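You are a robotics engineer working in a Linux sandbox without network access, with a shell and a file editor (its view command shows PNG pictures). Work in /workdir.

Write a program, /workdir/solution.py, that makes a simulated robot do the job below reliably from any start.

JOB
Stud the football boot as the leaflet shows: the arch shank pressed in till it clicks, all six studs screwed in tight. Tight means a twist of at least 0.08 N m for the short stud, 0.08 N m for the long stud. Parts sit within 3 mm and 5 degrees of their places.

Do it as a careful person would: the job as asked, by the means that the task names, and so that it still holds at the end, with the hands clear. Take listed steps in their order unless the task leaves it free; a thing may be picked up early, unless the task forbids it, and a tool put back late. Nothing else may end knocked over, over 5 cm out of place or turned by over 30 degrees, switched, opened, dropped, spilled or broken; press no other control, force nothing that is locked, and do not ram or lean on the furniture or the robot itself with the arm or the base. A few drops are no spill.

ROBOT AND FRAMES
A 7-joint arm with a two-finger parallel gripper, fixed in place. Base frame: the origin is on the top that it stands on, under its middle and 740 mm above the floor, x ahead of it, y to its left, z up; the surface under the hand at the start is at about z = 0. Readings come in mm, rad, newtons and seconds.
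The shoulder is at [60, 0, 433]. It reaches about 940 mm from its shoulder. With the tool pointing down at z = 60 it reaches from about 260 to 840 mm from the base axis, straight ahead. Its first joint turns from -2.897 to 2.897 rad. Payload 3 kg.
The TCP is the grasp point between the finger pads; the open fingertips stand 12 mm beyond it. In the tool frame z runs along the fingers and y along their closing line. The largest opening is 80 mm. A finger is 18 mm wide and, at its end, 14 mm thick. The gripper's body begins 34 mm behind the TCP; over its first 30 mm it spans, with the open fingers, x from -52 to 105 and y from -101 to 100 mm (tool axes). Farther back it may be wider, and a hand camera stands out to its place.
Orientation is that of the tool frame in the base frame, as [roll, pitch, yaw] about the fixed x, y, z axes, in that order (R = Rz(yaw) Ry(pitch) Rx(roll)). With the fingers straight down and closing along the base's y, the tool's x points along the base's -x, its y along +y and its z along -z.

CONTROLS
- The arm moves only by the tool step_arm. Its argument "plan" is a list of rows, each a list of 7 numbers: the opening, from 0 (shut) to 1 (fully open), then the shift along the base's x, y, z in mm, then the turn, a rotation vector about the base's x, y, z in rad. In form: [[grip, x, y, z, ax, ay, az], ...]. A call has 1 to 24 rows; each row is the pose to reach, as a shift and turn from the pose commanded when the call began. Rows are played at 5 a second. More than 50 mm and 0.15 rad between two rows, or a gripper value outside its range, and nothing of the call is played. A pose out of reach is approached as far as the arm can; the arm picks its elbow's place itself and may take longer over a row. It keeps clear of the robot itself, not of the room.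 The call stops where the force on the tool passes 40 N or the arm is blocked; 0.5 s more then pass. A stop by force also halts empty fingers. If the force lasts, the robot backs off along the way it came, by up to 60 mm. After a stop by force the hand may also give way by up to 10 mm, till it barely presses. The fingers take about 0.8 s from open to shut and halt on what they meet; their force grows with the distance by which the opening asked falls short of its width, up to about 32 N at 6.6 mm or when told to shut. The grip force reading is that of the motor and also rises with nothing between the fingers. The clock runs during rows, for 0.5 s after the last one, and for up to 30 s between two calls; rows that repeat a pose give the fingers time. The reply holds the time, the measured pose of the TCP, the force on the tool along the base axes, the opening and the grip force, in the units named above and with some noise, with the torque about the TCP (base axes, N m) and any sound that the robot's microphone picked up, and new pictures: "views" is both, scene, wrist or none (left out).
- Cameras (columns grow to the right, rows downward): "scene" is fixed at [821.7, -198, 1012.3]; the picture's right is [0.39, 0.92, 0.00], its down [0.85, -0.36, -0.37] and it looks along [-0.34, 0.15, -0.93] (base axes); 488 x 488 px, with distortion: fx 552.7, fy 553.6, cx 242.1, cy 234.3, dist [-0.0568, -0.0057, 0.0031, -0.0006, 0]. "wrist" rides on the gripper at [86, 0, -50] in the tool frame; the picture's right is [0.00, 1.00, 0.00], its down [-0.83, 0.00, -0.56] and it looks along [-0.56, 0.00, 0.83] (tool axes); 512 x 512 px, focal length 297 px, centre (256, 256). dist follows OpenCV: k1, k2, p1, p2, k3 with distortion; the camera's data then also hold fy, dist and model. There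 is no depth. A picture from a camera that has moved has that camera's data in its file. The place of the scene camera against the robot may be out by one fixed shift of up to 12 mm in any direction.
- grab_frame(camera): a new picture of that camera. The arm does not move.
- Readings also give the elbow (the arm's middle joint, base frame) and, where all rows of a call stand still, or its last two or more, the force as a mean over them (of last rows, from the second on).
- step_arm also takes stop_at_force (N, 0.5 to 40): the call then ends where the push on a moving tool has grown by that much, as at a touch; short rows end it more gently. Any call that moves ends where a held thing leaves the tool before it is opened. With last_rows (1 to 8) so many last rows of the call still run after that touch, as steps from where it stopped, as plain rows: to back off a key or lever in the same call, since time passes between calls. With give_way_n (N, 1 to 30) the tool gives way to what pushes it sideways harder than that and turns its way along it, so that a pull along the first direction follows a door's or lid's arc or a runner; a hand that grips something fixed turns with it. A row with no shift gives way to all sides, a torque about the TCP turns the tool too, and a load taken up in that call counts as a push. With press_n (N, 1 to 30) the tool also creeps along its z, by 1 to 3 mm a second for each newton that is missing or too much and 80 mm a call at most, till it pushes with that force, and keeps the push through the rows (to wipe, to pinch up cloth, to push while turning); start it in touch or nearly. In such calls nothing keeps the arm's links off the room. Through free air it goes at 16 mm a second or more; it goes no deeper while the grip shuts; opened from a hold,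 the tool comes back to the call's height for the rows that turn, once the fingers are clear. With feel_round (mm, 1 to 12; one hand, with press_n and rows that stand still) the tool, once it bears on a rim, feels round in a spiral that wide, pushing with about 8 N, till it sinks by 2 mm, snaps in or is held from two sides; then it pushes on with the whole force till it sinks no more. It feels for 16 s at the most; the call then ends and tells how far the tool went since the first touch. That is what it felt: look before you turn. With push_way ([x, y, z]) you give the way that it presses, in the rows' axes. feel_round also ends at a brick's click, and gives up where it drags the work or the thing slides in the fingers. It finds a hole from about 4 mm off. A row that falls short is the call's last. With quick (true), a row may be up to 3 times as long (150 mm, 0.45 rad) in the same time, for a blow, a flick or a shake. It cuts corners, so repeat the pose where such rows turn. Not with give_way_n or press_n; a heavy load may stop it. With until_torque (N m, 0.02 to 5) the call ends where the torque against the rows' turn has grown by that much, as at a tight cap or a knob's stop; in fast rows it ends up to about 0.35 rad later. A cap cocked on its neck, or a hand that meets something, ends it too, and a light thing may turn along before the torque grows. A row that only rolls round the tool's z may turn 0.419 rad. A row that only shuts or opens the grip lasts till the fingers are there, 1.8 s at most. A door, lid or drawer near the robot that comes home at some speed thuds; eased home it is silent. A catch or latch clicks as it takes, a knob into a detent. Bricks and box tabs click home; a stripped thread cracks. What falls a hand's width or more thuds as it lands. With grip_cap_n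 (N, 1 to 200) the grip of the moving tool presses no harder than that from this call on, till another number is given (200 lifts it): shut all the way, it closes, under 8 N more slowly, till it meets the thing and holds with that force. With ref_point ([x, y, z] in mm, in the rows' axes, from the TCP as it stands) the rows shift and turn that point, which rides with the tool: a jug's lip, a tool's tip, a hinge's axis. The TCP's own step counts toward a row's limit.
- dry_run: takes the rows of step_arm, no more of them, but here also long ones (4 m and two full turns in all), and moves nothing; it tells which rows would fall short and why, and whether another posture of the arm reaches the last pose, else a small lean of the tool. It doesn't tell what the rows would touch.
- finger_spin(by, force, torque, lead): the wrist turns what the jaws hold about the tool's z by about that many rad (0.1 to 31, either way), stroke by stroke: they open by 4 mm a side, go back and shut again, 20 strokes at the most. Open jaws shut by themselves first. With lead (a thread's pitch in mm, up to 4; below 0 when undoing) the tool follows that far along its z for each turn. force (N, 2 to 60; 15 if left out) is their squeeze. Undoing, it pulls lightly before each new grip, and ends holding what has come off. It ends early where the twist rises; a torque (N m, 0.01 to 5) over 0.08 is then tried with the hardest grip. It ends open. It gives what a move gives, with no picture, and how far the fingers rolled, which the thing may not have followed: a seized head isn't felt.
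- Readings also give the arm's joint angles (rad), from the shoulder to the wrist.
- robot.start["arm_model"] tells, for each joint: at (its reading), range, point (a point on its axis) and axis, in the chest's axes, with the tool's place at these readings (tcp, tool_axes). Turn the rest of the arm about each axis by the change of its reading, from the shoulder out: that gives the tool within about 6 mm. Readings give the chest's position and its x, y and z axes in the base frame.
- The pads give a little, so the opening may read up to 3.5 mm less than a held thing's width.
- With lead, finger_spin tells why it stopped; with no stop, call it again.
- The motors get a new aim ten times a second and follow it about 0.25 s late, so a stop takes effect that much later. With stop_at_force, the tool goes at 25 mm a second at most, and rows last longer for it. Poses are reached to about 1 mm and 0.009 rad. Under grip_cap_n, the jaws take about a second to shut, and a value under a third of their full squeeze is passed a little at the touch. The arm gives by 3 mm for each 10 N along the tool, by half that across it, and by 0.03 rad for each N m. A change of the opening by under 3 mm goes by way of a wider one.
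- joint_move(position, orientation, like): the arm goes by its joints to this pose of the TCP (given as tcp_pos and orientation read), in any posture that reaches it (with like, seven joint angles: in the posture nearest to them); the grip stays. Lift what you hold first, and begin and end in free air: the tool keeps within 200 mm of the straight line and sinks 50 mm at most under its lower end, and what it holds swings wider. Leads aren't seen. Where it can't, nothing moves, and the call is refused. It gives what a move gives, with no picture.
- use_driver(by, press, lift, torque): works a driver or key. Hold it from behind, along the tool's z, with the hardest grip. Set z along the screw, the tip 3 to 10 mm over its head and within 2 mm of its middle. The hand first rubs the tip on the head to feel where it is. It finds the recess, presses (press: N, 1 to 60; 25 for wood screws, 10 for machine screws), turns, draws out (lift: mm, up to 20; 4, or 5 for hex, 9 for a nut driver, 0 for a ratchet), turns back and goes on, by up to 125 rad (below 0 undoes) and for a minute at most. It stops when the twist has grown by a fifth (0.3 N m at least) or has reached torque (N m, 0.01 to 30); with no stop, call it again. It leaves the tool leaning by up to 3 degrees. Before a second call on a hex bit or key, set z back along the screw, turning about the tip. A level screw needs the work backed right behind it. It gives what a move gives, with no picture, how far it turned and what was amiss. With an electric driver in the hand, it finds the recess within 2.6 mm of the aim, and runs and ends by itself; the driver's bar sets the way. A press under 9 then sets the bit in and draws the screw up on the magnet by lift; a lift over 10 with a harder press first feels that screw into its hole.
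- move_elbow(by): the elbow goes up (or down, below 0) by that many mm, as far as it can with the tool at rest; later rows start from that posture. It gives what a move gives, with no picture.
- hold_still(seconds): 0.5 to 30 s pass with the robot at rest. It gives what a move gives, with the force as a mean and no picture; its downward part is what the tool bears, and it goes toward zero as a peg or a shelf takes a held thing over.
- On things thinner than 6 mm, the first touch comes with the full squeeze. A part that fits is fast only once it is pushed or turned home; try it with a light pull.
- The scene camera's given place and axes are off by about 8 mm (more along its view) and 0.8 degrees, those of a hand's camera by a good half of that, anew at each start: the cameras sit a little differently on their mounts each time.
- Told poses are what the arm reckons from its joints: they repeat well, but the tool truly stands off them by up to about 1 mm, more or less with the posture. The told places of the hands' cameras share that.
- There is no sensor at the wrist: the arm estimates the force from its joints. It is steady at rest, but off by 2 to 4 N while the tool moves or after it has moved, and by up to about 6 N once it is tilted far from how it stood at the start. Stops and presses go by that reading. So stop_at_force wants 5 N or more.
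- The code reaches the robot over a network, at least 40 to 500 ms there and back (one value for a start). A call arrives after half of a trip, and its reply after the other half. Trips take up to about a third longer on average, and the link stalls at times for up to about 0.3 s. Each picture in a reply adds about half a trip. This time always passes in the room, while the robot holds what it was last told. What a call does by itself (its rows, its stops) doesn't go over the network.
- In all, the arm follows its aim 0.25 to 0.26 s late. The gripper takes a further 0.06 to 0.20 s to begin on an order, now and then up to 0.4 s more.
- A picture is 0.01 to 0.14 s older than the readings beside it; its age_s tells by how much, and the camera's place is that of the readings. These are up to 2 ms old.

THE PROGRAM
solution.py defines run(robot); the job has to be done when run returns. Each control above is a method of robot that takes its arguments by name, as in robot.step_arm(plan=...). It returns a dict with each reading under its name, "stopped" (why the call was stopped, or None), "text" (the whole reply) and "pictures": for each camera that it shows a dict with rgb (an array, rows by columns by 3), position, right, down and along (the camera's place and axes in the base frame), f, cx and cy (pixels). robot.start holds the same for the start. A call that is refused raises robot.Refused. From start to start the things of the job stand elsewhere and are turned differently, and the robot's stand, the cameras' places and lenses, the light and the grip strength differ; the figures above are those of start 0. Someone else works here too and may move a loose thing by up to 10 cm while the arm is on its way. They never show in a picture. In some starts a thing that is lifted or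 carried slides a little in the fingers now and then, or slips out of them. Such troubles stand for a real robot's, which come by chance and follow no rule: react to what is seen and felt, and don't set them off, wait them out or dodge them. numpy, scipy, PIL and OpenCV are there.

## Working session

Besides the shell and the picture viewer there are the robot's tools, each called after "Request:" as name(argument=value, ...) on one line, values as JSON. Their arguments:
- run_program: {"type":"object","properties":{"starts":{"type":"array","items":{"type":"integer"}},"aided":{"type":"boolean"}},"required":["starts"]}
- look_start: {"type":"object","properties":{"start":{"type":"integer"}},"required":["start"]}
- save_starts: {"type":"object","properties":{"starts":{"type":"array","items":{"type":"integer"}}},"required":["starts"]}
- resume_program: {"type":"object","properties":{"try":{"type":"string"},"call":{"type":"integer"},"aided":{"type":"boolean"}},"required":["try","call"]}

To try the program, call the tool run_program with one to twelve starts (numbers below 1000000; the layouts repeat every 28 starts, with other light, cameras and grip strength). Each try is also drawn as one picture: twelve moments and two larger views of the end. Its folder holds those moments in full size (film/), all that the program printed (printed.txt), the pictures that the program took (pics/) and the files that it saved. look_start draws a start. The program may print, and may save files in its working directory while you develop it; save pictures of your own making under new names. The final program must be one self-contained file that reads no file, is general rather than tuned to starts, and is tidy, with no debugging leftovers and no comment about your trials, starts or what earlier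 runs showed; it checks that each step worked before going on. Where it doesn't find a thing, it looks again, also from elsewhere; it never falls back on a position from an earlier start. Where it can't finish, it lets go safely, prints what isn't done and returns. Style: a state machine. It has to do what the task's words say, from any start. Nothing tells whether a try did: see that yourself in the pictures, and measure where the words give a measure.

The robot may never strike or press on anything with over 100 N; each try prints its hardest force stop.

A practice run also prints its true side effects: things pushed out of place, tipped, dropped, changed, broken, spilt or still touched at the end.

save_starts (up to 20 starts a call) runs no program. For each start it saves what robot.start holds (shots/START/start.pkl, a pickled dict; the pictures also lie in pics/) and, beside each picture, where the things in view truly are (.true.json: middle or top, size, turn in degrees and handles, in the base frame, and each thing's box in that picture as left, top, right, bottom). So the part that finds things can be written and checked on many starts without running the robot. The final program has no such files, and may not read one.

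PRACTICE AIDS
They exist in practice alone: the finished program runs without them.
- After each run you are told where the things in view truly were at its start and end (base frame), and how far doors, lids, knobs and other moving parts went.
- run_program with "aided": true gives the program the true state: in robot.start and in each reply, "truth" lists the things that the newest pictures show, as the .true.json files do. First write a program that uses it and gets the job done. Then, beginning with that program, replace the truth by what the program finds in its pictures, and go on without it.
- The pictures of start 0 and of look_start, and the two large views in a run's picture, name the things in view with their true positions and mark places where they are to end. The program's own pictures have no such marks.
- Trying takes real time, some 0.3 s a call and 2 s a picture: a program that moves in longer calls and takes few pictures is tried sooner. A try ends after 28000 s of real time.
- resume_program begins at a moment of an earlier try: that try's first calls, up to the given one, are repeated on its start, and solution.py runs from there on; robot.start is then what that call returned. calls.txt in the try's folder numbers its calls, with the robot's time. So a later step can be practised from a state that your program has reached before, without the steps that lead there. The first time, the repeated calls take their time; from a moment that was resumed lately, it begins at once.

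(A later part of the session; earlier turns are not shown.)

```bash
cd /workdir && ls && wc -l src/*.py && cat src/10_geometry.py src/20_arm.py
```

```text
__pycache__
ba0.py
build.sh
crops.py
dev.py
dev_tail.py
e1.py
e2.py
e3.py
explib.py
geo0.py
kin.py
mont.py
pics
runs
scn.py
shots
solution.py
src
start0
t1.py
t10.py
t11.py
t12.py
t13.py
t2.py
t3.py
t4.py
t5.py
t6.py
t7.py
t8.py
t9.py
t_arm.py
tmp
  155 src/10_geometry.py
  246 src/20_arm.py
   70 src/30_things.py
  165 src/40_camera.py
  191 src/50_parts.py
   55 src/55_survey.py
  176 src/60_plan.py
  372 src/70_job.py
 1430 total
"""Stud a football boot: press the arch shank in, then screw in the short and the long studs.

Lengths are in mm and angles in rad. A tool pose is a TCP position and a matrix of the tool's axes.
"""
from dataclasses import dataclass
from enum import Enum, auto
from itertools import islice

import cv2
import numpy as np
from scipy.optimize import least_squares
from scipy.spatial.transform import Rotation

UP = np.array([0.0, 0.0, 1.0])
FULL_OPENING = 80.0


class Trouble(Exception):
    """A step did not work out."""


class NoWay(Trouble):
    """A move cannot be made; nothing was touched."""


# --------------------------------------------------------------------------------------------------
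# Geometry
# --------------------------------------------------------------------------------------------------

def norm(v):
    return np.linalg.norm(v, axis=-1)


def unit(v):
    return v / np.maximum(norm(v), 1e-9)[..., None]


def turn(vector):
    """The matrix of a rotation vector (or of a stack of them)."""
    return Rotation.from_rotvec(vector).as_matrix()


def turn_between(start, end):
    """The rotation vector, in base axes, that takes one set of axes to another."""
    return Rotation.from_matrix(end @ np.swapaxes(start, -1, -2)).as_rotvec()


def about_z(angle):
    return turn(np.multiply.outer(angle, UP))


def about_y(angle):
    return turn(np.multiply.outer(angle, [0.0, 1.0, 0.0]))


def apply(axes, vector):
    return np.einsum("...ij,...j->...i", axes, vector)


def apply_back(axes, vector):
    return np.einsum("...ji,...j->...i", axes, vector)


def heading(vector):
    return np.arctan2(vector[..., 1], vector[..., 0])


def combinations(*choices):
    return [a.ravel() for a in np.meshgrid(*choices, indexing="ij")]


def climb(score, trials, steps, rounds=6):
    """The best of some trial values, refined on ever finer grids; and its score."""
    around = np.stack(combinations(*[[0, -1, 1] if step else [0] for step in steps]), -1) * steps
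    for finer in range(rounds + 1):
        scores = score(trials)
        best = trials[scores.argmax()]
        trials = best + around * 0.65 ** finer
    return best, scores.max()


def tool_axes(yaw, lean=0.0):
    """Fingers down with a level closing line; a positive lean raises the camera's side."""
    return about_z(yaw) @ np.diag([-1.0, 1.0, -1.0]) @ about_y(lean)


@dataclass
class Boxes:
    """Oriented boxes, each grown all round by its radius."""
    centre: np.ndarray
    axes: np.ndarray
    half: np.ndarray
    radius: np.ndarray

    @staticmethod
    def of(*spans):
        """From rows of (x0, x1, y0, y1, z0, z1, radius)."""
        spans = np.array(spans, float).reshape(-1, 7)
        low, high = spans[:, 0:6:2], spans[:, 1:6:2]
        return Boxes((low + high) / 2, np.tile(np.eye(3), (len(spans), 1, 1)), (high - low) / 2, spans[:, 6])

    def placed(self, origin, axes):
        """Moved to a pose; a stack of poses gives a stack of sets."""
        origin, axes = np.asarray(origin, float)[..., None, :], axes[..., None, :, :]
        return Boxes(origin + apply(axes, self.centre), axes @ self.axes, self.half, self.radius)

    def grown(self, by):
        return Boxes(self.centre, self.axes, self.half, self.radius + by)

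    def corners(self):
        signs = np.stack(combinations([-1, 1], [-1, 1], [-1, 1]), -1)
        reach = (self.half + self.radius[:, None])[:, None] * signs
        return self.centre[:, None] + apply(self.axes[:, None], reach)

    def __add__(self, other):
        return Boxes(np.concatenate([self.centre, other.centre], -2), np.concatenate([self.axes, other.axes], -3),
                     np.concatenate([self.half, other.half]), np.concatenate([self.radius, other.radius]))

    def distance(self, points):
        """From each point to each box."""
        local = apply_back(self.axes, points[..., None, :] - self.centre)
        return norm(np.maximum(np.abs(local) - self.half, 0)) - self.radius

    def hide(self, eye, points):
        """Whether a box lies between the eye and each point."""
        hidden = np.zeros(np.broadcast_shapes(eye.shape, points.shape)[:-1], bool)
        for centre, axes, half in zip(self.centre, self.axes, self.half + self.radius[:, None]):
            start, way = (eye - centre) @ axes, (points - eye) @ axes + 1e-9
            first, second = (-half - start) / way, (half - start) / way
            enter, leave = np.minimum(first, second).max(-1), np.maximum(first, second).min(-1)
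            hidden |= (enter < leave) & (leave > 0) & (enter < 1)
        return hidden


def clearance(movers, fixed, cap=40.0):
    """For each set in a stack of box sets: its least gap to the fixed boxes, by separating axes."""
    gaps = np.full(len(movers.centre), cap)
    bound = norm(movers.half) + movers.radius
    n, a, b = np.nonzero(fixed.distance(movers.centre) - bound[:, None] < cap)
    axes_a, half_a, half_b = movers.axes[n, a], movers.half[a], fixed.half[b]
    axes_b = np.swapaxes(axes_a, 1, 2) @ fixed.axes[b]
    offset = apply_back(axes_a, fixed.centre[b] - movers.centre[n, a])
    on_b = offset
    for _ in range(3):
        on_a = np.clip(on_b, -half_a, half_a)
        on_b = offset + apply(axes_b, np.clip(apply_back(axes_b, on_a - offset), -half_b, half_b))
    faces_a, faces_b = np.broadcast_to(np.eye(3), axes_b.shape), np.swapaxes(axes_b, 1, 2)
    edges = np.cross(faces_a[:, :, None], faces_b[:, None]).reshape(-1, 9, 3)
    ways = unit(np.concatenate([faces_a, faces_b, edges, (on_b - on_a)[:, None]], 1))
    apart = np.abs(apply(ways, offset)) - apply(np.abs(ways), half_a) - apply(np.abs(ways @ axes_b), half_b)
    apart = np.where(norm(ways) > 0.5, apart, -np.inf).max(1)
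    np.minimum.at(gaps, n, apart - movers.radius[a] - fixed.radius[b])
    return gaps


# --------------------------------------------------------------------------------------------------
# The arm: its shape, its kinematics and its moves
# --------------------------------------------------------------------------------------------------

CAMERA_PLACE = np.array([86.0, 0.0, -50.0])
CAMERA_LOOK = np.array([-0.5623, 0.0, 0.8269])
HAND = Boxes.of(
    (-24, 24, -101, 100, -64, -34, 2),
    (-32, 32, -104, 101, -105, -64, 2),
    (-52, -24, -22, 22, -77, -40, 2),
    (-26, 26, -104, 101, -142, -105, 4),
    (-34, 34, -34, 34, -160, -115, 14),
) + Boxes.of((-12, 12, -13, 13, -22, 0, 2)).placed(CAMERA_PLACE, about_y(-0.597)) \
  + Boxes.of((0, 62, -5, 5, -5, 5, 2)).placed([28, 0, -88], about_y(-0.38))
# Per link: the joint whose point the boxes are measured from, with all joints at zero.
LINKS = {
    2: (3, Boxes.of((-40, 0, -55, 55, -60, 40, 75))),
    4: (4, Boxes.of((-17, 17, 75, 95, -150, 17, 47), (-10, 10, -10, 65, -260, -190, 57))),
    5: (4, Boxes.of((-92, 8, -16, 16, -42, 12, 50))),
}
STAND = Boxes.of((-203, 145, -131, 218, 68, 100, 0), (-30, 30, -30, 30, -50, 0, 88),
                 (-230, -130, 140, 240, 100, 1500, 0))
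COLUMN = Boxes.of((0, 60, -10, 10, 100, 200, 95), (60, 60, 0, 0, 200, 433, 135))


def finger_boxes(opening):
    inner = opening / 2
    return Boxes.of(
        (-9, 9, inner, inner + 14, -7, 12, 0), (-10.5, 10.5, inner, inner + 26, -34, -7, 1),
        (-9, 9, -inner - 14, -inner, -7, 12, 0), (-10.5, 10.5, -inner - 26, -inner, -34, -7, 1))


def hand_boxes(opening):
    return HAND + finger_boxes(opening)


class Kinematics:
    """The arm's model, worked for whole stacks of postures at once."""
    LIMIT_MARGIN = 0.04

    def __init__(self, start):
        model, chest = start["arm_model"], np.array(start["chest position"], float)
        low, high = np.array(model["range"]).T
        self.low, self.high = low + self.LIMIT_MARGIN, high - self.LIMIT_MARGIN
        self.high[[3, 5]] = np.minimum(self.high[[3, 5]], [2.92, 2.4])
        self.point, self.axis = np.array(model["point"]) + chest, unit(np.array(model["axis"], float))
        self.tcp = np.array(model["tcp"]) + chest
        self.tool = Rotation.from_matrix(np.array(model["tool_axes"]).T).as_matrix()
        zero = -np.array([model["at"]])
        (self.tcp,), (self.tool,), (self.point,), (self.axis,) = self.forward(zero)
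        self.shoulder = self.point[0]

    def frames(self, q):
        """The motion of each link away from the zero posture, as (shift, axes)."""
        shift, axes, frames = np.zeros((len(q), 3)), np.eye(3), []
        for point, axis, angle in zip(self.point, self.axis, q.T[:, :, None, None]):
            skew = np.cross(np.eye(3), axis)
            pivot = axes @ point + shift
            axes = axes @ (np.eye(3) + np.sin(angle) * skew + (1 - np.cos(angle)) * (skew @ skew))
            shift = pivot - axes @ point
            frames.append((shift, axes))
        return frames

    def forward(self, q):
        """The TCP, the tool's axes, and each joint's point and axis."""
        frames = self.frames(q)
        points = np.stack([axes @ p + shift for p, (shift, axes) in zip(self.point, frames)], 1)
        ways = np.stack([axes @ a for a, (_, axes) in zip(self.axis, frames)], 1)
        shift, axes = frames[-1]
        return axes @ self.tcp + shift, axes @ self.tool, points, ways

    def link_boxes(self, q):
        frames = self.frames(q)
        sets = [boxes.placed(frames[link][1] @ self.point[joint] + frames[link][0], frames[link][1])
                for link, (joint, boxes) in LINKS.items()]
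        return sum(sets[1:], sets[0])

    def strain(self, q):
        """How awkward a posture is (near a limit, elbow swung out), and the slope of that."""
        under, over = np.maximum(self.low + 0.4 - q, 0), np.maximum(q - self.high + 0.4, 0)
        swing = q * [0, 0, 0.25, 0, 0.1, 0, 0]
        return (4 * (under ** 2 + over ** 2) + swing * q).sum(-1), 8 * (over - under) + 2 * swing

    def solve(self, place, axes, q, rounds=45, relax=0.15):
        """Postures for poses, from the given ones on; and which of them get there."""
        q = np.clip(q, self.low, self.high)
        for i in range(rounds + 1):
            tcp, tool, points, ways = self.forward(q)
            error = np.concatenate([(place - tcp) / 300, turn_between(tool, axes)], -1)
            if i == rounds:
                return q, (norm(error[:, :3]) < 0.001) & (norm(error[:, 3:]) < 0.003)
            jacobian = np.concatenate([np.cross(ways, tcp[:, None] - points) / 300, ways], -1)
            drift = -self.strain(q)[1] * (relax if i < rounds - 10 else 0)
            free = np.ones_like(q)
            for _ in range(2):
                columns = jacobian * free[..., None]
                normal = np.swapaxes(columns, 1, 2) @ columns + (1e-4 + 0.02 * norm(error)[:, None, None]) * np.eye(6)
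                wanted = error - apply_back(columns, drift)
                step = drift * free + apply(columns, np.linalg.solve(normal, wanted[..., None])[..., 0])
                free = free * ~((q <= self.low) & (step < 0) | (q >= self.high) & (step > 0))
            q = np.clip(q + step * np.minimum(1, 0.5 / np.maximum(norm(step), 1e-9))[:, None], self.low, self.high)

    def postures(self, places, axes):
        """Several postures for each pose, as the pose's index and the joint angles."""
        swing, roll = combinations([0.0, -0.9, 0.9], [0.0, -1.9, 1.9])
        index = np.repeat(np.arange(len(places)), len(swing))
        places, axes = places[index], axes[index]
        seed = np.zeros((len(index), 7))
        seed[:, 2], seed[:, 4] = np.resize(swing, len(index)), np.resize(roll, len(index))
        seed[:, 0] = heading(places - 200 * axes[:, :, 2] - self.shoulder) - 0.8 * seed[:, 2]
        seed[:, [1, 3, 5]] = 0.4, 2.2, 0.6
        left = np.swapaxes(self.forward(seed)[1], 1, 2) @ axes
        spin = np.arctan2(left[:, 1, 0] - left[:, 0, 1], left[:, 0, 0] + left[:, 1, 1])
        middle = (self.low[6] + self.high[6]) / 2
        seed[:, 6] = middle + (spin - middle + np.pi) % (2 * np.pi) - np.pi
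        q, good = self.solve(places, axes, seed)
        good &= q[:, 3] > 0.55
        return index[good], q[good]

    def link_room(self, q, obstacles, cap=40.0):
        """The least gap between the links and the obstacles, or between the arm and its own column."""
        links = self.link_boxes(q)
        forearm = Boxes(links.centre[:, 1:], links.axes[:, 1:], links.half[1:], links.radius[1:] - 40)
        ends = forearm + HAND.placed(*self.forward(q)[:2])
        return np.minimum(clearance(links, obstacles, cap), clearance(ends, COLUMN, cap))

    def room(self, q, opening, obstacles, cap=40.0):
        """The least gap round the whole arm."""
        hand = hand_boxes(opening).placed(*self.forward(q)[:2])
        return np.minimum(clearance(hand, obstacles, cap), self.link_room(q, obstacles, cap))


class Arm:
    """The robot's controls in terms of absolute poses, with the latest readings."""
    TRAVEL_GAP = 22.0

    def __init__(self, robot):
        self.robot, self.reply = robot, robot.start
        self.model = Kinematics(robot.start)
        self.grip = 1.0
        self.random = np.random.default_rng(0)

    @property
    def place(self):
        return np.array(self.reply["tcp_pos"], float)

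    @property
    def axes(self):
        return Rotation.from_euler("xyz", self.reply["orientation"]).as_matrix()

    @property
    def q(self):
        return np.array(self.reply["joint angles"], float)

    @property
    def opening(self):
        return self.reply["gripper_width"]

    def call(self, control, **arguments):
        try:
            self.reply = getattr(self.robot, control)(**arguments)
        except self.robot.Refused as refusal:
            raise NoWay(f"{control} was refused: {refusal}") from None
        return self.reply

    def rows(self, shifts, **options):
        return self.call("step_arm", plan=[[self.grip, *map(float, shift)] for shift in shifts], **options)

    def set_opening(self, opening):
        self.grip = float(opening) / FULL_OPENING
        self.rows(np.zeros((1, 6)))

    def shift_to(self, place, axes=None):
        return np.concatenate([place - self.place, turn_between(self.axes, self.axes if axes is None else axes)])

    def slide(self, place, axes=None, step=12.0, rest=0, **options):
        """Go straight to a pose, by so many mm a row."""
        shift = self.shift_to(place, axes)
        count = int(np.clip(np.ceil(max(norm(shift[:3]) / step, norm(shift[3:]) / 0.1)), 1, 24 - rest))
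        shares = np.minimum(np.arange(1, count + rest + 1) / count, 1)
        return self.rows(np.outer(shares, shift), **options)

    def settle(self, place, axes, within=0.35):
        """Work off what is left between the tool and a pose in free air."""
        for _ in range(4):
            if self.slide(place, axes, rest=2)["stopped"]:
                raise Trouble(f"the arm was stopped: {self.reply['stopped']}")
            if norm(place - self.place) < within:
                return
        if norm(place - self.place) > 1.5:
            raise Trouble("the arm does not get to its aim")

    def leg_is_free(self, start, end, obstacles):
        """Whether a straight line in joint space keeps its distance, which may be less near its ends."""
        count = int(np.ceil(np.abs(end - start) @ [70, 70, 50, 50, 25, 30, 12])) + 2
        q = np.linspace(start, end, count)
        room = self.model.room(q, self.opening, obstacles, self.TRAVEL_GAP)
        tcp = self.model.forward(q)[0]
        gone = np.concatenate([[0], np.cumsum(norm(np.diff(tcp, axis=0)) + 30 * norm(np.diff(q, axis=0)))])
        wanted = np.minimum(room[0] - 2 + 0.08 * gone, room[-1] - 2 + 0.08 * (gone[-1] - gone))
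        return bool(np.all(room >= np.minimum(wanted, self.TRAVEL_GAP - 3)))

    def stopovers(self, q, obstacles):
        """Postures that are reached straight from this one by drawing back and up."""
        tcp, tool = self.model.forward(q[None])[:2]
        back, up = combinations([0, 40, 90], [0, 40, 90, 160, 240])
        places = tcp - np.outer(back, tool[0, :, 2]) + np.outer(up, UP)
        raised, _ = self.model.solve(places, tool, np.tile(q, (len(places), 1)), rounds=15, relax=0)
        raised = raised[1:][self.model.room(raised[1:], self.opening, obstacles) >= self.TRAVEL_GAP]
        return [q] + [r for r in raised if self.leg_is_free(q, r, obstacles)]

    def route(self, goal, obstacles):
        """A short chain of postures from here to the goal."""
        start = self.q
        if self.leg_is_free(start, goal, obstacles):
            return [goal]
        pairs = [(a, b) for b in self.stopovers(goal, obstacles) for a in self.stopovers(start, obstacles)]
        pairs.sort(key=lambda pair: norm(pair[0] - start) + norm(pair[1] - goal))
        for a, b in pairs[1:80]:
            if self.leg_is_free(a, b, obstacles):
                return [q for q in (a, b) if q is not start and q is not goal] + [goal]
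        for attempt in range(300):
            a, b = pairs[self.random.integers(len(pairs))]
            via = a + (b - a) * self.random.uniform(0.2, 0.8) + self.random.normal(0, 0.15 + attempt / 400, 7)
            via = np.clip(via - [0, 0.3, 0, 0, 0, 0, 0], self.model.low, self.model.high)
            if self.model.room(via[None], self.opening, obstacles)[0] >= self.TRAVEL_GAP \
                    and self.leg_is_free(a, via, obstacles) and self.leg_is_free(via, b, obstacles):
                return [q for q in (a, via, b) if q is not start and q is not goal] + [goal]
        raise NoWay("there is no free way for the arm")

    def travel(self, goal, obstacles):
        """Go to a posture round the obstacles, in legs short enough to be run as planned."""
        start = self.q
        for end in self.route(goal, obstacles):
            count = int(np.ceil(np.max(np.abs(end - start) / [0.9, 0.7, 0.9, 0.9, 1.3, 1.0, 2.0]))) or 1
            for q in np.linspace(start, end, count + 1)[1:]:
                (place,), (axes,), (points,), _ = self.model.forward(q[None])
                self.call("joint_move", position=place.tolist(), like=q.tolist(),
                          orientation=Rotation.from_matrix(axes).as_euler("xyz").tolist())
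                if self.reply["stopped"]:
                    raise Trouble(f"the arm was stopped: {self.reply['stopped']}")
                if norm(self.place - place) > 8 or norm(self.reply["elbow"] - points[3]) > 70:
                    raise NoWay("the arm took another posture than the one planned")
            start = end
```

```bash
cd /workdir && cat src/30_things.py src/40_camera.py
```

```text
# --------------------------------------------------------------------------------------------------
# The things of the job, each in its own frame
# --------------------------------------------------------------------------------------------------

TABLE = Boxes.of((-2000, 2000, -2000, 2000, -100, 0, 0))
ANYTHING_UNSEEN = Boxes.of((-2000, 2000, -2000, 2000, -100, 270, 0))

# The boot: the origin is in the middle of the sole's face, x points to the toe.
SOLE_HEIGHT = 128.3
SOCKETS = np.array([[-78.5, -21.35, 0], [-78.5, 20.95, 0], [26.0, -26.2, 0], [26.0, 27.0, 0],
                    [73.15, -24.2, 0], [73.15, 21.05, 0]])
RING_RADIUS = 5.7
SLOT, SLOT_HALF = np.array([-27.2, 0.95, 0.0]), np.array([26.3, 8.9])
SOLE_OUTLINE = np.array([
    [-105, -2], [-99, -20], [-85, -29], [-60, -32], [-16, -32], [12, -36], [45, -41], [74, -37], [94, -25],
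    [105, -5], [98, 17], [86, 27], [63, 37], [30, 42], [-28, 34], [-66, 32], [-88, 28], [-100, 17]])
BOOT = Boxes.of(
    (-94, 0, -32, 34, -122, -1, 1), (-106, -94, -21, 21, -80, -1, 1),
    (0, 78, -41, 42, -60, -1, 1), (78, 94, -35, 32, -35, -1, 1), (94, 106, -24, 20, -25, -1, 1),
    (0, 94, -16, 16, -122, -35, 1))
BOOT_PLATE = Boxes.of((-105, 105, -46, 46, 0, 10, 0), (-127, 127, -12, 12, 0, 4, 0),
                      (-121, -112, -4.5, 4.5, 0, 7, 0), (112, 121, -4.5, 4.5, 0, 7, 0)).placed(-SOLE_HEIGHT * UP, np.eye(3))

# The stand is bolted to the bench. Walls run along the bench's back and its end beyond the toe.
BENCH_LOW, BENCH_HIGH = np.array([-600.0, -385.0]), np.array([600.0, 405.0])
WALLS = Boxes.of((-1500, 1500, 395, 600, -200, 1500, 0), (590, 800, -1500, 1500, -200, 1500, 0))

# The leaflet: the origin is in the middle of its lower edge, y points to its back.
LEAFLET_TILT = turn([np.radians(61.5), 0, 0])
LEAFLET = Boxes.of((-212, 212, 0, 304, -6, 0, 3)).placed([0, 0, 0], LEAFLET_TILT) \
    + Boxes.of((-212, 212, 75, 190, 0, 130, 0), (-212, 212, 125, 165, 0, 230, 0))
# How dark its print is, in squares of 15 mm.
LEAFLET_PRINT = np.array([[".:+*#".index(mark) for mark in row] for row in (
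    "::.......::.....+*++....:++.",
    ":.::.....::.....::::...:::+.",
    ".:*++:::..............:.....",
    "..###*++....:+:......:+.:...",
    ".:###**+...::*#+..:+:+::+...",
    ".*######+...:::..::+:::+:...",
    "..:+*###*:+:::+:..:+::.:::..",
    ".......:..**++:.:.+++++++:..",
    ".:........++++:+:.:++:+++::.",
    ":+.....:+:........:::::::::.",
    "........:..::...............",
    "..........:+++:::...........",
    ".....+....:##**++..:++:::+:.",
    "....:.....:###+*+..+:+*:::+.",
    "....::....*#####*+.:++++:+:.",
    "....:.+*+.:+*####*..::::::..",
    "...:+::::.....::+...........",
    "...:++++:.........:...:.....")], float)
HOLDER_HEIGHT = 14.0


@dataclass
class Pose:
    """Where a thing stands that keeps level."""
    origin: np.ndarray
    yaw: float

    def point(self, local):
        return self.origin + np.asarray(local, float) @ about_z(self.yaw).T

    def local(self, point):
        return (point - self.origin) @ about_z(self.yaw)

    def boxes(self, shape):
        return shape.placed(self.origin, about_z(self.yaw))


# --------------------------------------------------------------------------------------------------
# Seeing: pictures, the boot and the camera's mount
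# --------------------------------------------------------------------------------------------------

class Picture:
    """A camera's picture. Its mount is the shared correction of the told camera pose."""

    def __init__(self, data, mount, fingers=None):
        self.rgb = data["rgb"].astype(np.float32)
        self.told_eye = np.array(data["position"], float)
        self.told_axes = np.array([data["right"], data["down"], data["along"]], float).T
        self.focal, self.centre = data["f"], np.array([data["cx"], data["cy"]]) - 0.5
        self.mount = mount
        self.unhidden = np.pad(np.ones(np.array(self.rgb.shape[:2]) - 4, np.uint8), 2)
        if fingers is not None:
            self.unhidden[-40:] = 0
            for corners in self.project(fingers.corners()):
                cv2.fillConvexPoly(self.unhidden, cv2.convexHull(corners.astype(np.int32)), 0)

    @property
    def eye(self):
        return self.told_eye + self.told_axes @ self.mount[:3]

    @property
    def axes(self):
        return self.told_axes @ turn(self.mount[3:])

    def project(self, points):
        seen = (points - self.eye) @ self.axes
        return self.centre + self.focal * seen[..., :2] / np.maximum(seen[..., 2:], 1e-3)

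    def on_level(self, pixels, height):
        """Where the rays through these pixels meet a level plane."""
        flat = (np.asarray(pixels, float) - self.centre) / self.focal
        rays = np.concatenate([flat, np.ones_like(flat[..., :1])], -1) @ self.axes.T
        return self.eye + rays * (height - self.eye[2]) / np.minimum(rays[..., 2:], -1e-3)

    def shows(self, points, blockers=None):
        shown = self.sample(points, self.unhidden) > 0
        if blockers is not None:
            shown[shown] = ~blockers.hide(self.eye, points[shown])
        return shown

    def sample(self, points, image=None):
        return sample(self.rgb if image is None else image, self.project(points))


def sample(image, pixels):
    """An image's values at any array of pixel coordinates."""
    flat = np.clip(pixels, -10, 2000).reshape(-1, 2).astype(np.float32)
    grid = np.resize(flat, (-(-len(flat) // 1000), 1000, 2))
    values = cv2.remap(image, grid, None, cv2.INTER_LINEAR, borderMode=cv2.BORDER_REPLICATE)
    return values.reshape(-1, *image.shape[2:])[:len(flat)].reshape(pixels.shape[:-1] + image.shape[2:])


def level_grid(centre, reach, step):
    """A level square or rectangle of points, laid out like an image."""
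    xs, ys = (np.arange(-r, r + step / 2, step) for r in np.broadcast_to(reach, 2))
    return centre + np.stack(np.broadcast_arrays(xs[None], ys[:, None], 0.0), -1)


def disc(radius):
    size = 2 * int(radius) + 1
    return cv2.getStructuringElement(cv2.MORPH_ELLIPSE, (size, size))


def blur(image, sigma):
    return cv2.GaussianBlur(image, (0, 0), sigma)


def match_sole(picture, centre, reach, step, yaws):
    """The pose at which the sole's pattern (pale, with slot and rings) fits best, and how well."""
    grid = level_grid(centre, reach + 115, step)
    blue = blur(picture.sample(grid)[..., 2], 0.6)
    shown = picture.shows(grid).astype(np.float32)
    flat = level_grid(np.zeros(3), 115, 0.5)
    outline = np.round((SOLE_OUTLINE + 115) * 2).astype(np.int32)
    sole = cv2.fillPoly(np.zeros(flat.shape[:2], np.float32), [outline], 1.0)
    dark = (np.abs(flat - SLOT)[..., :2] < SLOT_HALF).all(-1) | (norm(flat[..., None, :] - SOCKETS).min(-1) < 6.5)
    pattern = blur(np.dstack([cv2.dilate(sole, disc(8)), np.where(dark, 0.15, 0.65 + 0.35 * sole)]), step * 1.6)
    window = level_grid(np.zeros(3), step * (115 // step), step)
    best = (-1.0, None)
    for yaw in yaws:
        weight, shade = sample(pattern.astype(np.float32), ((window @ about_z(yaw))[..., :2] + 115) * 2).transpose(2, 0, 1)
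        weight = weight / weight.sum()
        shade = shade - np.sum(weight * shade)
        mean, power, seen = (cv2.filter2D(image, -1, weight) for image in (blue, blue * blue, shown))
        spread = np.sqrt((np.maximum(power - mean * mean, 0) + 25) * np.sum(weight * shade * shade))
        fit = cv2.filter2D(blue, -1, weight * shade) / spread * (seen > 0.9)
        at = np.unravel_index(fit.argmax(), fit.shape)
        if fit[at] > best[0]:
            best = (fit[at], Pose(grid[at], yaw))
    return best


def find_boot(picture):
    """The boot's pose as one picture shows it, or None."""
    centre = picture.on_level(picture.centre, SOLE_HEIGHT)
    _, boot = match_sole(picture, centre, 450, 4.0, np.radians(np.arange(0, 360, 6)))
    fit, boot = match_sole(picture, boot.origin, 10, 1.5, boot.yaw + np.radians(np.arange(-6, 7, 1.5)))
    return boot if fit > 0.68 else None


def ring_pixel(picture, guess, reach):
    """The pixel of the middle of a socket's ring that lies within reach of a guess, or None."""
    step = 0.25
    grid = level_grid(guess, RING_RADIUS + reach + 3, step)
    if not picture.shows(grid[::8, ::8]).all():
        return None
    blue = picture.sample(grid)[..., 2]
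    pale = cv2.morphologyEx(blur(blue, 3), cv2.MORPH_CLOSE, disc(8 / step))
    for share in (0.62, 0.75, 0.87):
        dark = (blue < share * pale).astype(np.uint8)
        for outline in cv2.findContours(dark, cv2.RETR_EXTERNAL, cv2.CHAIN_APPROX_NONE)[0]:
            moments = cv2.moments(outline)
            if abs(np.sqrt(moments["m00"] / np.pi) * step - RING_RADIUS) < 0.8:
                middle = np.array([moments["m10"], moments["m01"]]) / moments["m00"]
                if norm(outline[:, 0] - middle).std() * step < 0.35:
                    return picture.project(grid[0, 0] + step * np.append(middle, 0))
    return None


def calibrate(pictures, boot, mount):
    """Fit the boot's pose and the camera's mount (in place) to the sockets; also counts the sightings."""
    for reach in (11, 4):
        sightings = [(picture, socket, ring_pixel(picture, boot.point(socket), reach))
                     for picture in pictures for socket in SOCKETS]
        sightings = [s for s in sightings if s[2] is not None]

        def misses(values):
            mount[:] = values[4:]
            pose = Pose(values[:3], values[3])
            seen = [picture.project(pose.point(socket)) - pixel for picture, socket, pixel in sightings]
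            return np.concatenate(seen + [mount / [20, 20, 20, 0.04, 0.04, 0.04], [(values[2] - SOLE_HEIGHT) / 5]])

        fit = least_squares(misses, np.concatenate([boot.origin, [boot.yaw], mount]), loss="soft_l1", f_scale=0.4,
                            x_scale=[1, 1, 1, 0.01, 1, 1, 1, 0.004, 0.004, 0.004])
        left = norm(misses(fit.x)[:-7].reshape(-1, 2))
        boot = Pose(fit.x[:3], fit.x[3])
    return boot, int(np.sum(left < 0.8))


def find_leaflet(pictures, boot):
    """The pose behind the boot at which the leaflet's print fits the pictures best, or None."""
    sheet = level_grid(np.array([0, 135, 0]), (202.5, 127.5), 15)[::-1].reshape(-1, 3) @ LEAFLET_TILT.T
    shades = [blur(picture.rgb.mean(-1), 3.5) for picture in pictures]

    def centred(values, weight):
        return (values - (values * weight).sum(-1, keepdims=True) / (weight.sum(-1, keepdims=True) + 1)) * weight

    def score(trials):
        points = boot.point(trials[:, None] * [1, 1, 0] + apply(about_z(trials[:, 2])[:, None], sheet) - SOLE_HEIGHT * UP)
        agreement, total = 0, 300
        for picture, shade in zip(pictures, shades):
            shown = picture.shows(points)
            seen, drawn = centred(picture.sample(points, shade), shown), centred(LEAFLET_PRINT.ravel(), shown)
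            count = shown.sum(-1) * (shown.sum(-1) > 80)
            agreement, total = agreement - count * (unit(seen) * unit(drawn)).sum(-1), total + count
        return agreement / total

    trials = combinations(np.arange(-180, 181, 20.0), np.arange(90, 261, 15.0), np.radians(np.arange(-30, 31, 6)))
    (x, y, yaw), fit = climb(score, np.stack(trials, -1), [10, 8, 0.05])
    return Pose(boot.point([x, y, 0]) * [1, 1, 0], boot.yaw + yaw) if fit > 0.35 else None
```

```bash
cd /workdir && cat src/50_parts.py src/55_survey.py
```

```text
# --------------------------------------------------------------------------------------------------
# The loose parts: their shapes, finding them on the bench and measuring how they lie
# --------------------------------------------------------------------------------------------------

class Mesh:
    """Short edges of a solid: where two faces meet, how plainly that shows, and the area beside them."""

    def __init__(self, rings, creases):
        """From closed outlines stacked along z, the first and last of them shrunk to a point."""
        rings = np.array(rings, float)
        around, along = np.roll(rings, -1, 1) - rings, np.diff(rings, axis=0)
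        normal, nothing = unit(np.cross(around[1:] + around[:-1], along)), np.zeros(along.shape[:2])
        sets = [((rings + around / 2)[1:-1], around[1:-1], np.stack([normal[:-1], normal[1:]], -2),
                 nothing[1:] + np.array(creases)[:, None], nothing[1:])]
        for share in (1 / 6, 1 / 2, 5 / 6):
            area = norm(np.cross(around[:-1] * (1 - share) + around[1:] * share, along / 3))
            sets.append((rings[:-1] + share * along, along / 3, np.stack([normal, np.roll(normal, 1, 1)], -2),
                         nothing, area))
        self.middle, self.span, self.faces, self.crease, self.area = (
            np.concatenate([array.reshape(-1, *array.shape[2:]) for array in arrays]) for arrays in zip(*sets))


@dataclass(eq=False)
class Kind:
    """A kind of part. Its z axis points up once it is fitted, and its origin is where it is gripped."""
    name: str
    mesh: Mesh
    body: Boxes
    foot: float
    home: float
    deepest_grip: float
    least_fit: float
    rests: np.ndarray
    colour: np.ndarray

    def depth(self, axes):
        """How far it reaches below its origin when it is turned like this."""
        return -np.min(self.mesh.middle @ axes[2])

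    def tint(self, shade):
        """How much of its colour there is in a shade, which is the logarithm of a colour over the bench's."""
        return np.clip(shade @ self.colour, 0, 1)


STUD_RADIUS, STUD_FOOT, STUD_UNDERSIDE, STEM_RADIUS = 8.8, 10.4, 3.7, 2.7


def stud_kind(name, colour, crown):
    """A stud from the (radius, height, crease) of its crown's circles."""
    angles = np.radians(np.arange(0, 360, 15))
    profile = [(0, -STUD_FOOT, 0), (STEM_RADIUS, -STUD_FOOT, 1), (STEM_RADIUS, -STUD_UNDERSIDE, 0.5),
               (STUD_RADIUS, -STUD_UNDERSIDE, 1), (STUD_RADIUS, 4.2, 0.2), *crown]
    rings = [np.stack([r * np.cos(angles), r * np.sin(angles), h + 0 * angles], -1) for r, h, _ in profile]
    return Kind(name, Mesh(rings, [crease for _, _, crease in profile[1:-1]]),
                Boxes.of((-2, 2, -2, 2, -3, crown[-1][1] - 7, 7)), STUD_FOOT, 6.5, 6.0, 25.0 if colour[0] < 0 else 60.0, np.radians([0, 180, 90, 113, 45]),
                np.array(colour, np.float32))


def shank_kind():
    angles = np.radians([15, 45, 75])
    quarter = np.concatenate([[[26, 1.2]], [20, 2.5] + 6 * np.stack([np.cos(angles), np.sin(angles)], -1),
                              [[x, 8.5] for x in (18, 14, 10, 6, 2)]])
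    half = np.concatenate([quarter, quarter[::-1] * [-1, 1]])
    outline = np.pad(np.concatenate([half, -half]), ((0, 0), (0, 1)))
    rings = [0 * outline - 6 * UP, outline - 6 * UP, outline + 6 * UP, 0 * outline + 6 * UP]
    return Kind("arch shank", Mesh(rings, [0.3, 0.3]), Boxes.of((-26, 26, -8.5, 8.5, -6, 6, 0)), 6.0, 4.0, 11.0, 250.0,
                np.radians([0, 90]), np.array([-0.8, -0.8, 0], np.float32))


SHANK = shank_kind()
SHORT_STUD = stud_kind("short stud", [1.2, -1.2, 0], [(8.2, 4.3, 0), (6.9, 7.2, 0), (5.4, 8.4, 0), (0, 9.2, 0)])
LONG_STUD = stud_kind("long stud", [-5, 0, 5], [(8.3, 4.3, 0), (5.8, 11.7, 1), (3.5, 12.3, 0), (0, 12.5, 0)])


@dataclass(eq=False)
class Part:
    kind: Kind
    centre: np.ndarray
    axes: np.ndarray
    fit: float = 0.0

    @property
    def boxes(self):
        return self.kind.body.placed(self.centre, self.axes)


def lying(yaw, tilt):
    """The axes of a part that is rolled about its x axis and then turned."""
    return about_z(yaw) @ turn([tilt, 0, 0])


def bench_colour(levels):
    """The commonest logarithmic colour among some, leaving out the dark and the reddish ones."""
    levels = levels[levels[:, 0] - levels[:, 1] < np.percentile(levels[:, 0] - levels[:, 1], 20) + 0.2]
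    return np.median(levels[levels[:, 0] > np.percentile(levels[:, 0], 80) - 0.5], 0)


class Evidence:
    """A picture's edges and tints at one scale (in mm at a place), for scoring a part's poses."""

    def __init__(self, picture, kind, place, scale):
        self.picture, self.kind = picture, kind
        sigma = max(scale * picture.focal / norm(place - picture.eye), 0.7)
        level = blur(np.log(picture.rgb + 12), sigma)
        down, right = (sigma * slope for slope in np.gradient(level, axis=(0, 1)))
        shown = picture.unhidden.astype(np.float32)
        self.edges = np.dstack([(right * right).mean(-1), (right * down).mean(-1), (down * down).mean(-1), shown])
        shade = level - bench_colour(picture.sample(level_grid(place, 40 if kind is SHANK else 24, 2), level).reshape(-1, 3))
        self.tint = (kind.tint(shade) - 0.5) * shown
        if kind is LONG_STUD:
            self.tint = np.minimum(self.tint, np.maximum(shade[..., 0] + 0.9, 0))

    def slopes(self, centres, middle, span):
        """How strong the picture's edges are across and along some short lines, and how long these look."""
        picture = self.picture
        way = picture.project(centres[0] + middle + span / 2) - picture.project(centres[0] + middle - span / 2)
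        u, v = unit(way).T
        uu, uv, vv, shown = np.moveaxis(picture.sample(centres[:, None] + middle, self.edges), -1, 0)
        across = np.maximum(uu * v * v - 2 * uv * u * v + vv * u * u, 0)
        strengths = np.log1p(np.sqrt([across, np.maximum(uu + vv - across, 0)]) / 0.015)
        return *(strengths * shown), shown * norm(way) * norm(picture.eye - centres[0]) / picture.focal

    def features(self, centres, axes):
        """For each centre: the outline and the area that the picture bears out, less what it does not."""
        kind, mesh = self.kind, self.kind.mesh
        to_eye = unit((self.picture.eye - centres.mean(0)) @ axes - mesh.middle)
        facing = np.sum(mesh.faces * to_eye[:, None], -1)
        height, middle, span = mesh.middle[:, 2], mesh.middle @ axes.T, mesh.span @ axes.T
        stem = (norm(mesh.middle[:, :2]) < STEM_RADIUS + 0.01) & (height < 0) & (kind is not SHANK)
        passing = mesh.middle + to_eye * (-STUD_UNDERSIDE - height[:, None]) / np.maximum(to_eye[:, 2:], 1e-3)
        seen = ~(stem & (to_eye[:, 2] > 0) & (norm(passing[:, :2]) < STUD_RADIUS))
        weight = seen * np.where(facing.min(1) > 0, mesh.crease, facing.max(1) > 0)
        area = seen * mesh.area * np.maximum(facing[:, 0], 0)

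        across, along, length = self.slopes(centres, middle[weight > 0], span[weight > 0])
        F = [(x * length) @ weight[weight > 0] for x in (across, along, 1)]
        ribs = (area > 0) & (facing[:, 0] > 0.4) & (np.abs(height) < 4) & (np.abs(mesh.faces[:, 0, 2]) < 0.1)
        across, along, _ = self.slopes(centres, middle[ribs], span[ribs]) if ribs.any() else np.zeros((3,len(centres),0))
        F += [across @ area[ribs], along @ area[ribs], 0*F[0] + area[ribs].sum()]
        plain = (area > 0) & (facing[:, 0] > 0.5) & ~ribs & ~stem & (np.abs(height - 4.25) > 0.3)
        across, along, _ = self.slopes(centres, middle[plain], span[plain])
        F += [np.maximum(across, along) @ area[plain], 0*F[0] + area[plain].sum()]
        if kind is LONG_STUD:
            skyward = (2 * facing[:, :1] * mesh.faces[:, 0] - to_eye) @ axes[2]
            area = area * np.clip(0.5 + 3 * skyward, 0, 1)
        tint = self.picture.sample(centres[:, None] + middle[area > 0], self.tint)
        F += [tint @ (area * ~stem)[area > 0], np.maximum(tint, 0) @ (area * stem)[area > 0]]
        return np.stack(F, -1)

    def score(self, centres, axes):
        return self.features(centres, axes) @ WEIGHTS[self.kind.name]


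WEIGHTS = {'arch shank': [1, -.7, -.35, 0, 0, 0, 0, 0, .6, 0], 'short stud': [1, -.7, -.35, .5, -.5, 0, -.2, .1, .6, -1.8],
           'long stud': [1, -.7, -.35, .5, -.5, 0, 0, 0, .6, .6]}


def score_poses(evidence, centres, angles, axes_at):
    """Mean scores over the pictures, for centres and turns that are given by one angle each."""
    scores = np.zeros(len(centres))
    for angle in np.unique(angles):
        scores[angles == angle] = np.mean([e.score(centres[angles == angle], axes_at(angle)) for e in evidence], 0)
    return scores


def fit_part(kind, pictures, guess, floors=(0.0,)):
    """The best fit to the pictures for each way in which the part can rest near a guess, the best first."""
    coarse, fine = ([Evidence(picture, kind, guess, scale) for picture in pictures] for scale in (0.9, 0.3))
    fits, shifts = [], np.arange(-12, 12.1, 1.5)
    for tilt in kind.rests:
        def score(trials, evidence=fine):
            return score_poses(evidence, trials[:, :3], trials[:, 3], lambda yaw: lying(yaw, tilt))

        turning = kind is SHANK or np.sin(tilt) > 0.1
        yaws = np.radians(np.arange(0, 180, 8) if kind is SHANK else np.arange(0, 360, 20) if turning else [0])
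        heights = np.array(floors) + kind.depth(lying(0, tilt))
        trials = np.stack(combinations(guess[0] + shifts, guess[1] + shifts, heights, yaws), -1)
        best, fit = climb(score, trials[np.argsort(-score(trials, coarse))[:200]], [0.8, 0.8, 0, 0.12 * turning])
        fits.append(Part(kind, best[:3], lying(best[3], tilt), fit))
    return sorted(fits, key=lambda part: -part.fit)


def refit_part(part, picture):
    """The part as one more picture shows it, allowing for a small shift."""
    evidence = Evidence(picture, part.kind, part.centre, 0.3)
    shifts = np.arange(-5, 5.1, 0.5)
    centre, fit = climb(lambda centres: evidence.score(centres, part.axes) - 0.5 * norm(centres - part.centre) ** 2,
                        part.centre + np.stack(combinations(shifts, shifts, [0]), -1), [0.25, 0.25, 0], rounds=2)
    return Part(part.kind, centre, part.axes, fit)


class BenchMap:
    """Several pictures merged into one view of the bench from above, in the boot's axes."""
    STEP = 1.5

    def __init__(self, pictures, boot, blockers):
        middle, reach = (BENCH_HIGH + BENCH_LOW) / 2, (BENCH_HIGH - BENCH_LOW) / 2 - 12
        self.boot = boot
        self.grid = boot.point(level_grid(np.append(middle, 12 - boot.origin[2]), reach, self.STEP))
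        layers = np.ma.stack([self.layer(picture, blockers) for picture in pictures])
        merged = np.ma.median(layers, 0).filled(0)
        self.shade, self.contrast = merged[..., :3], merged[..., 3]

    def layer(self, picture, blockers):
        """One picture's shades and fine contrast, masked where it does not show the bench."""
        shown = picture.shows(self.grid, blockers)
        level = np.log(picture.sample(self.grid) + 12)
        filled = np.where(shown[..., None], level, np.median(level[shown], 0) if shown.any() else 0)
        bench = cv2.medianBlur((filled[::3, ::3] * 45).astype(np.uint8), 33).astype(np.float32) / 45
        shade = level - cv2.resize(bench, shown.shape[::-1])
        grey = shade.mean(-1)
        contrast = blur(np.abs(blur(grey, 0.7) - blur(grey, 3)) * shown, 3)
        return np.ma.array(np.dstack([shade, contrast]), mask=np.dstack([~shown] * 4))

    def patches(self, mask, thinnest):
        """The rectangles round a mask's patches, as (centre, axes, length, width)."""
        mask = cv2.morphologyEx(mask.astype(np.uint8), cv2.MORPH_CLOSE, disc(3))
        mask = cv2.morphologyEx(mask, cv2.MORPH_OPEN, disc(thinnest / 2 / self.STEP))
        for outline in cv2.findContours(mask, cv2.RETR_EXTERNAL, cv2.CHAIN_APPROX_NONE)[0]:
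            middle, sides, angle = cv2.minAreaRect(outline)
            axes = about_z(self.boot.yaw + np.radians(angle + 90 * (sides[1] > sides[0])))
            yield sample(self.grid, np.array(middle)), axes, (max(sides) + 1) * self.STEP, (min(sides) + 1) * self.STEP

    def holders(self):
        """Boxes round the wooden stud holders."""
        red, green, blue = np.moveaxis(self.shade, -1, 0)
        wood = (red - blue > 0.3) & (red - green < 0.6)
        return sum((Boxes.of((-length / 2, length / 2, -width / 2, width / 2, 0, HOLDER_HEIGHT, 0))
                    .placed(centre * [1, 1, 0], axes) for centre, axes, length, width in self.patches(wood, 26)),
                   Boxes.of())

    def parts(self, fixtures):
        """Likely parts of each kind, the likeliest first."""
        apart = fixtures.distance(self.grid * [1, 1, 0] + 3 * UP).min(-1)
        red = self.shade[..., 0] - self.shade[..., 1] > 0.6
        found = [Part(SHORT_STUD, centre, np.eye(3), -abs(length - 18))
                 for centre, _, length, _ in self.patches(red, 7) if length < 45]
        dark = (self.shade[..., 0] < -0.55) & ~red & (apart > 3)
        found += [Part(SHANK, centre, axes, -abs(length - 53) - abs(width - 18))
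                  for centre, axes, length, width in self.patches(dark, 9) if 25 < length < 90 and width < 45]
        silver = blur(LONG_STUD.tint(self.shade) * (self.shade[..., 0] > -0.7), 2) * self.contrast * (apart > 5)
        for row, column in np.argwhere((silver == cv2.dilate(silver, disc(10))) & (silver > 0.015)):
            found.append(Part(LONG_STUD, self.grid[row, column], np.eye(3), silver[row, column]))
        return sorted(found, key=lambda part: -part.fit)
```

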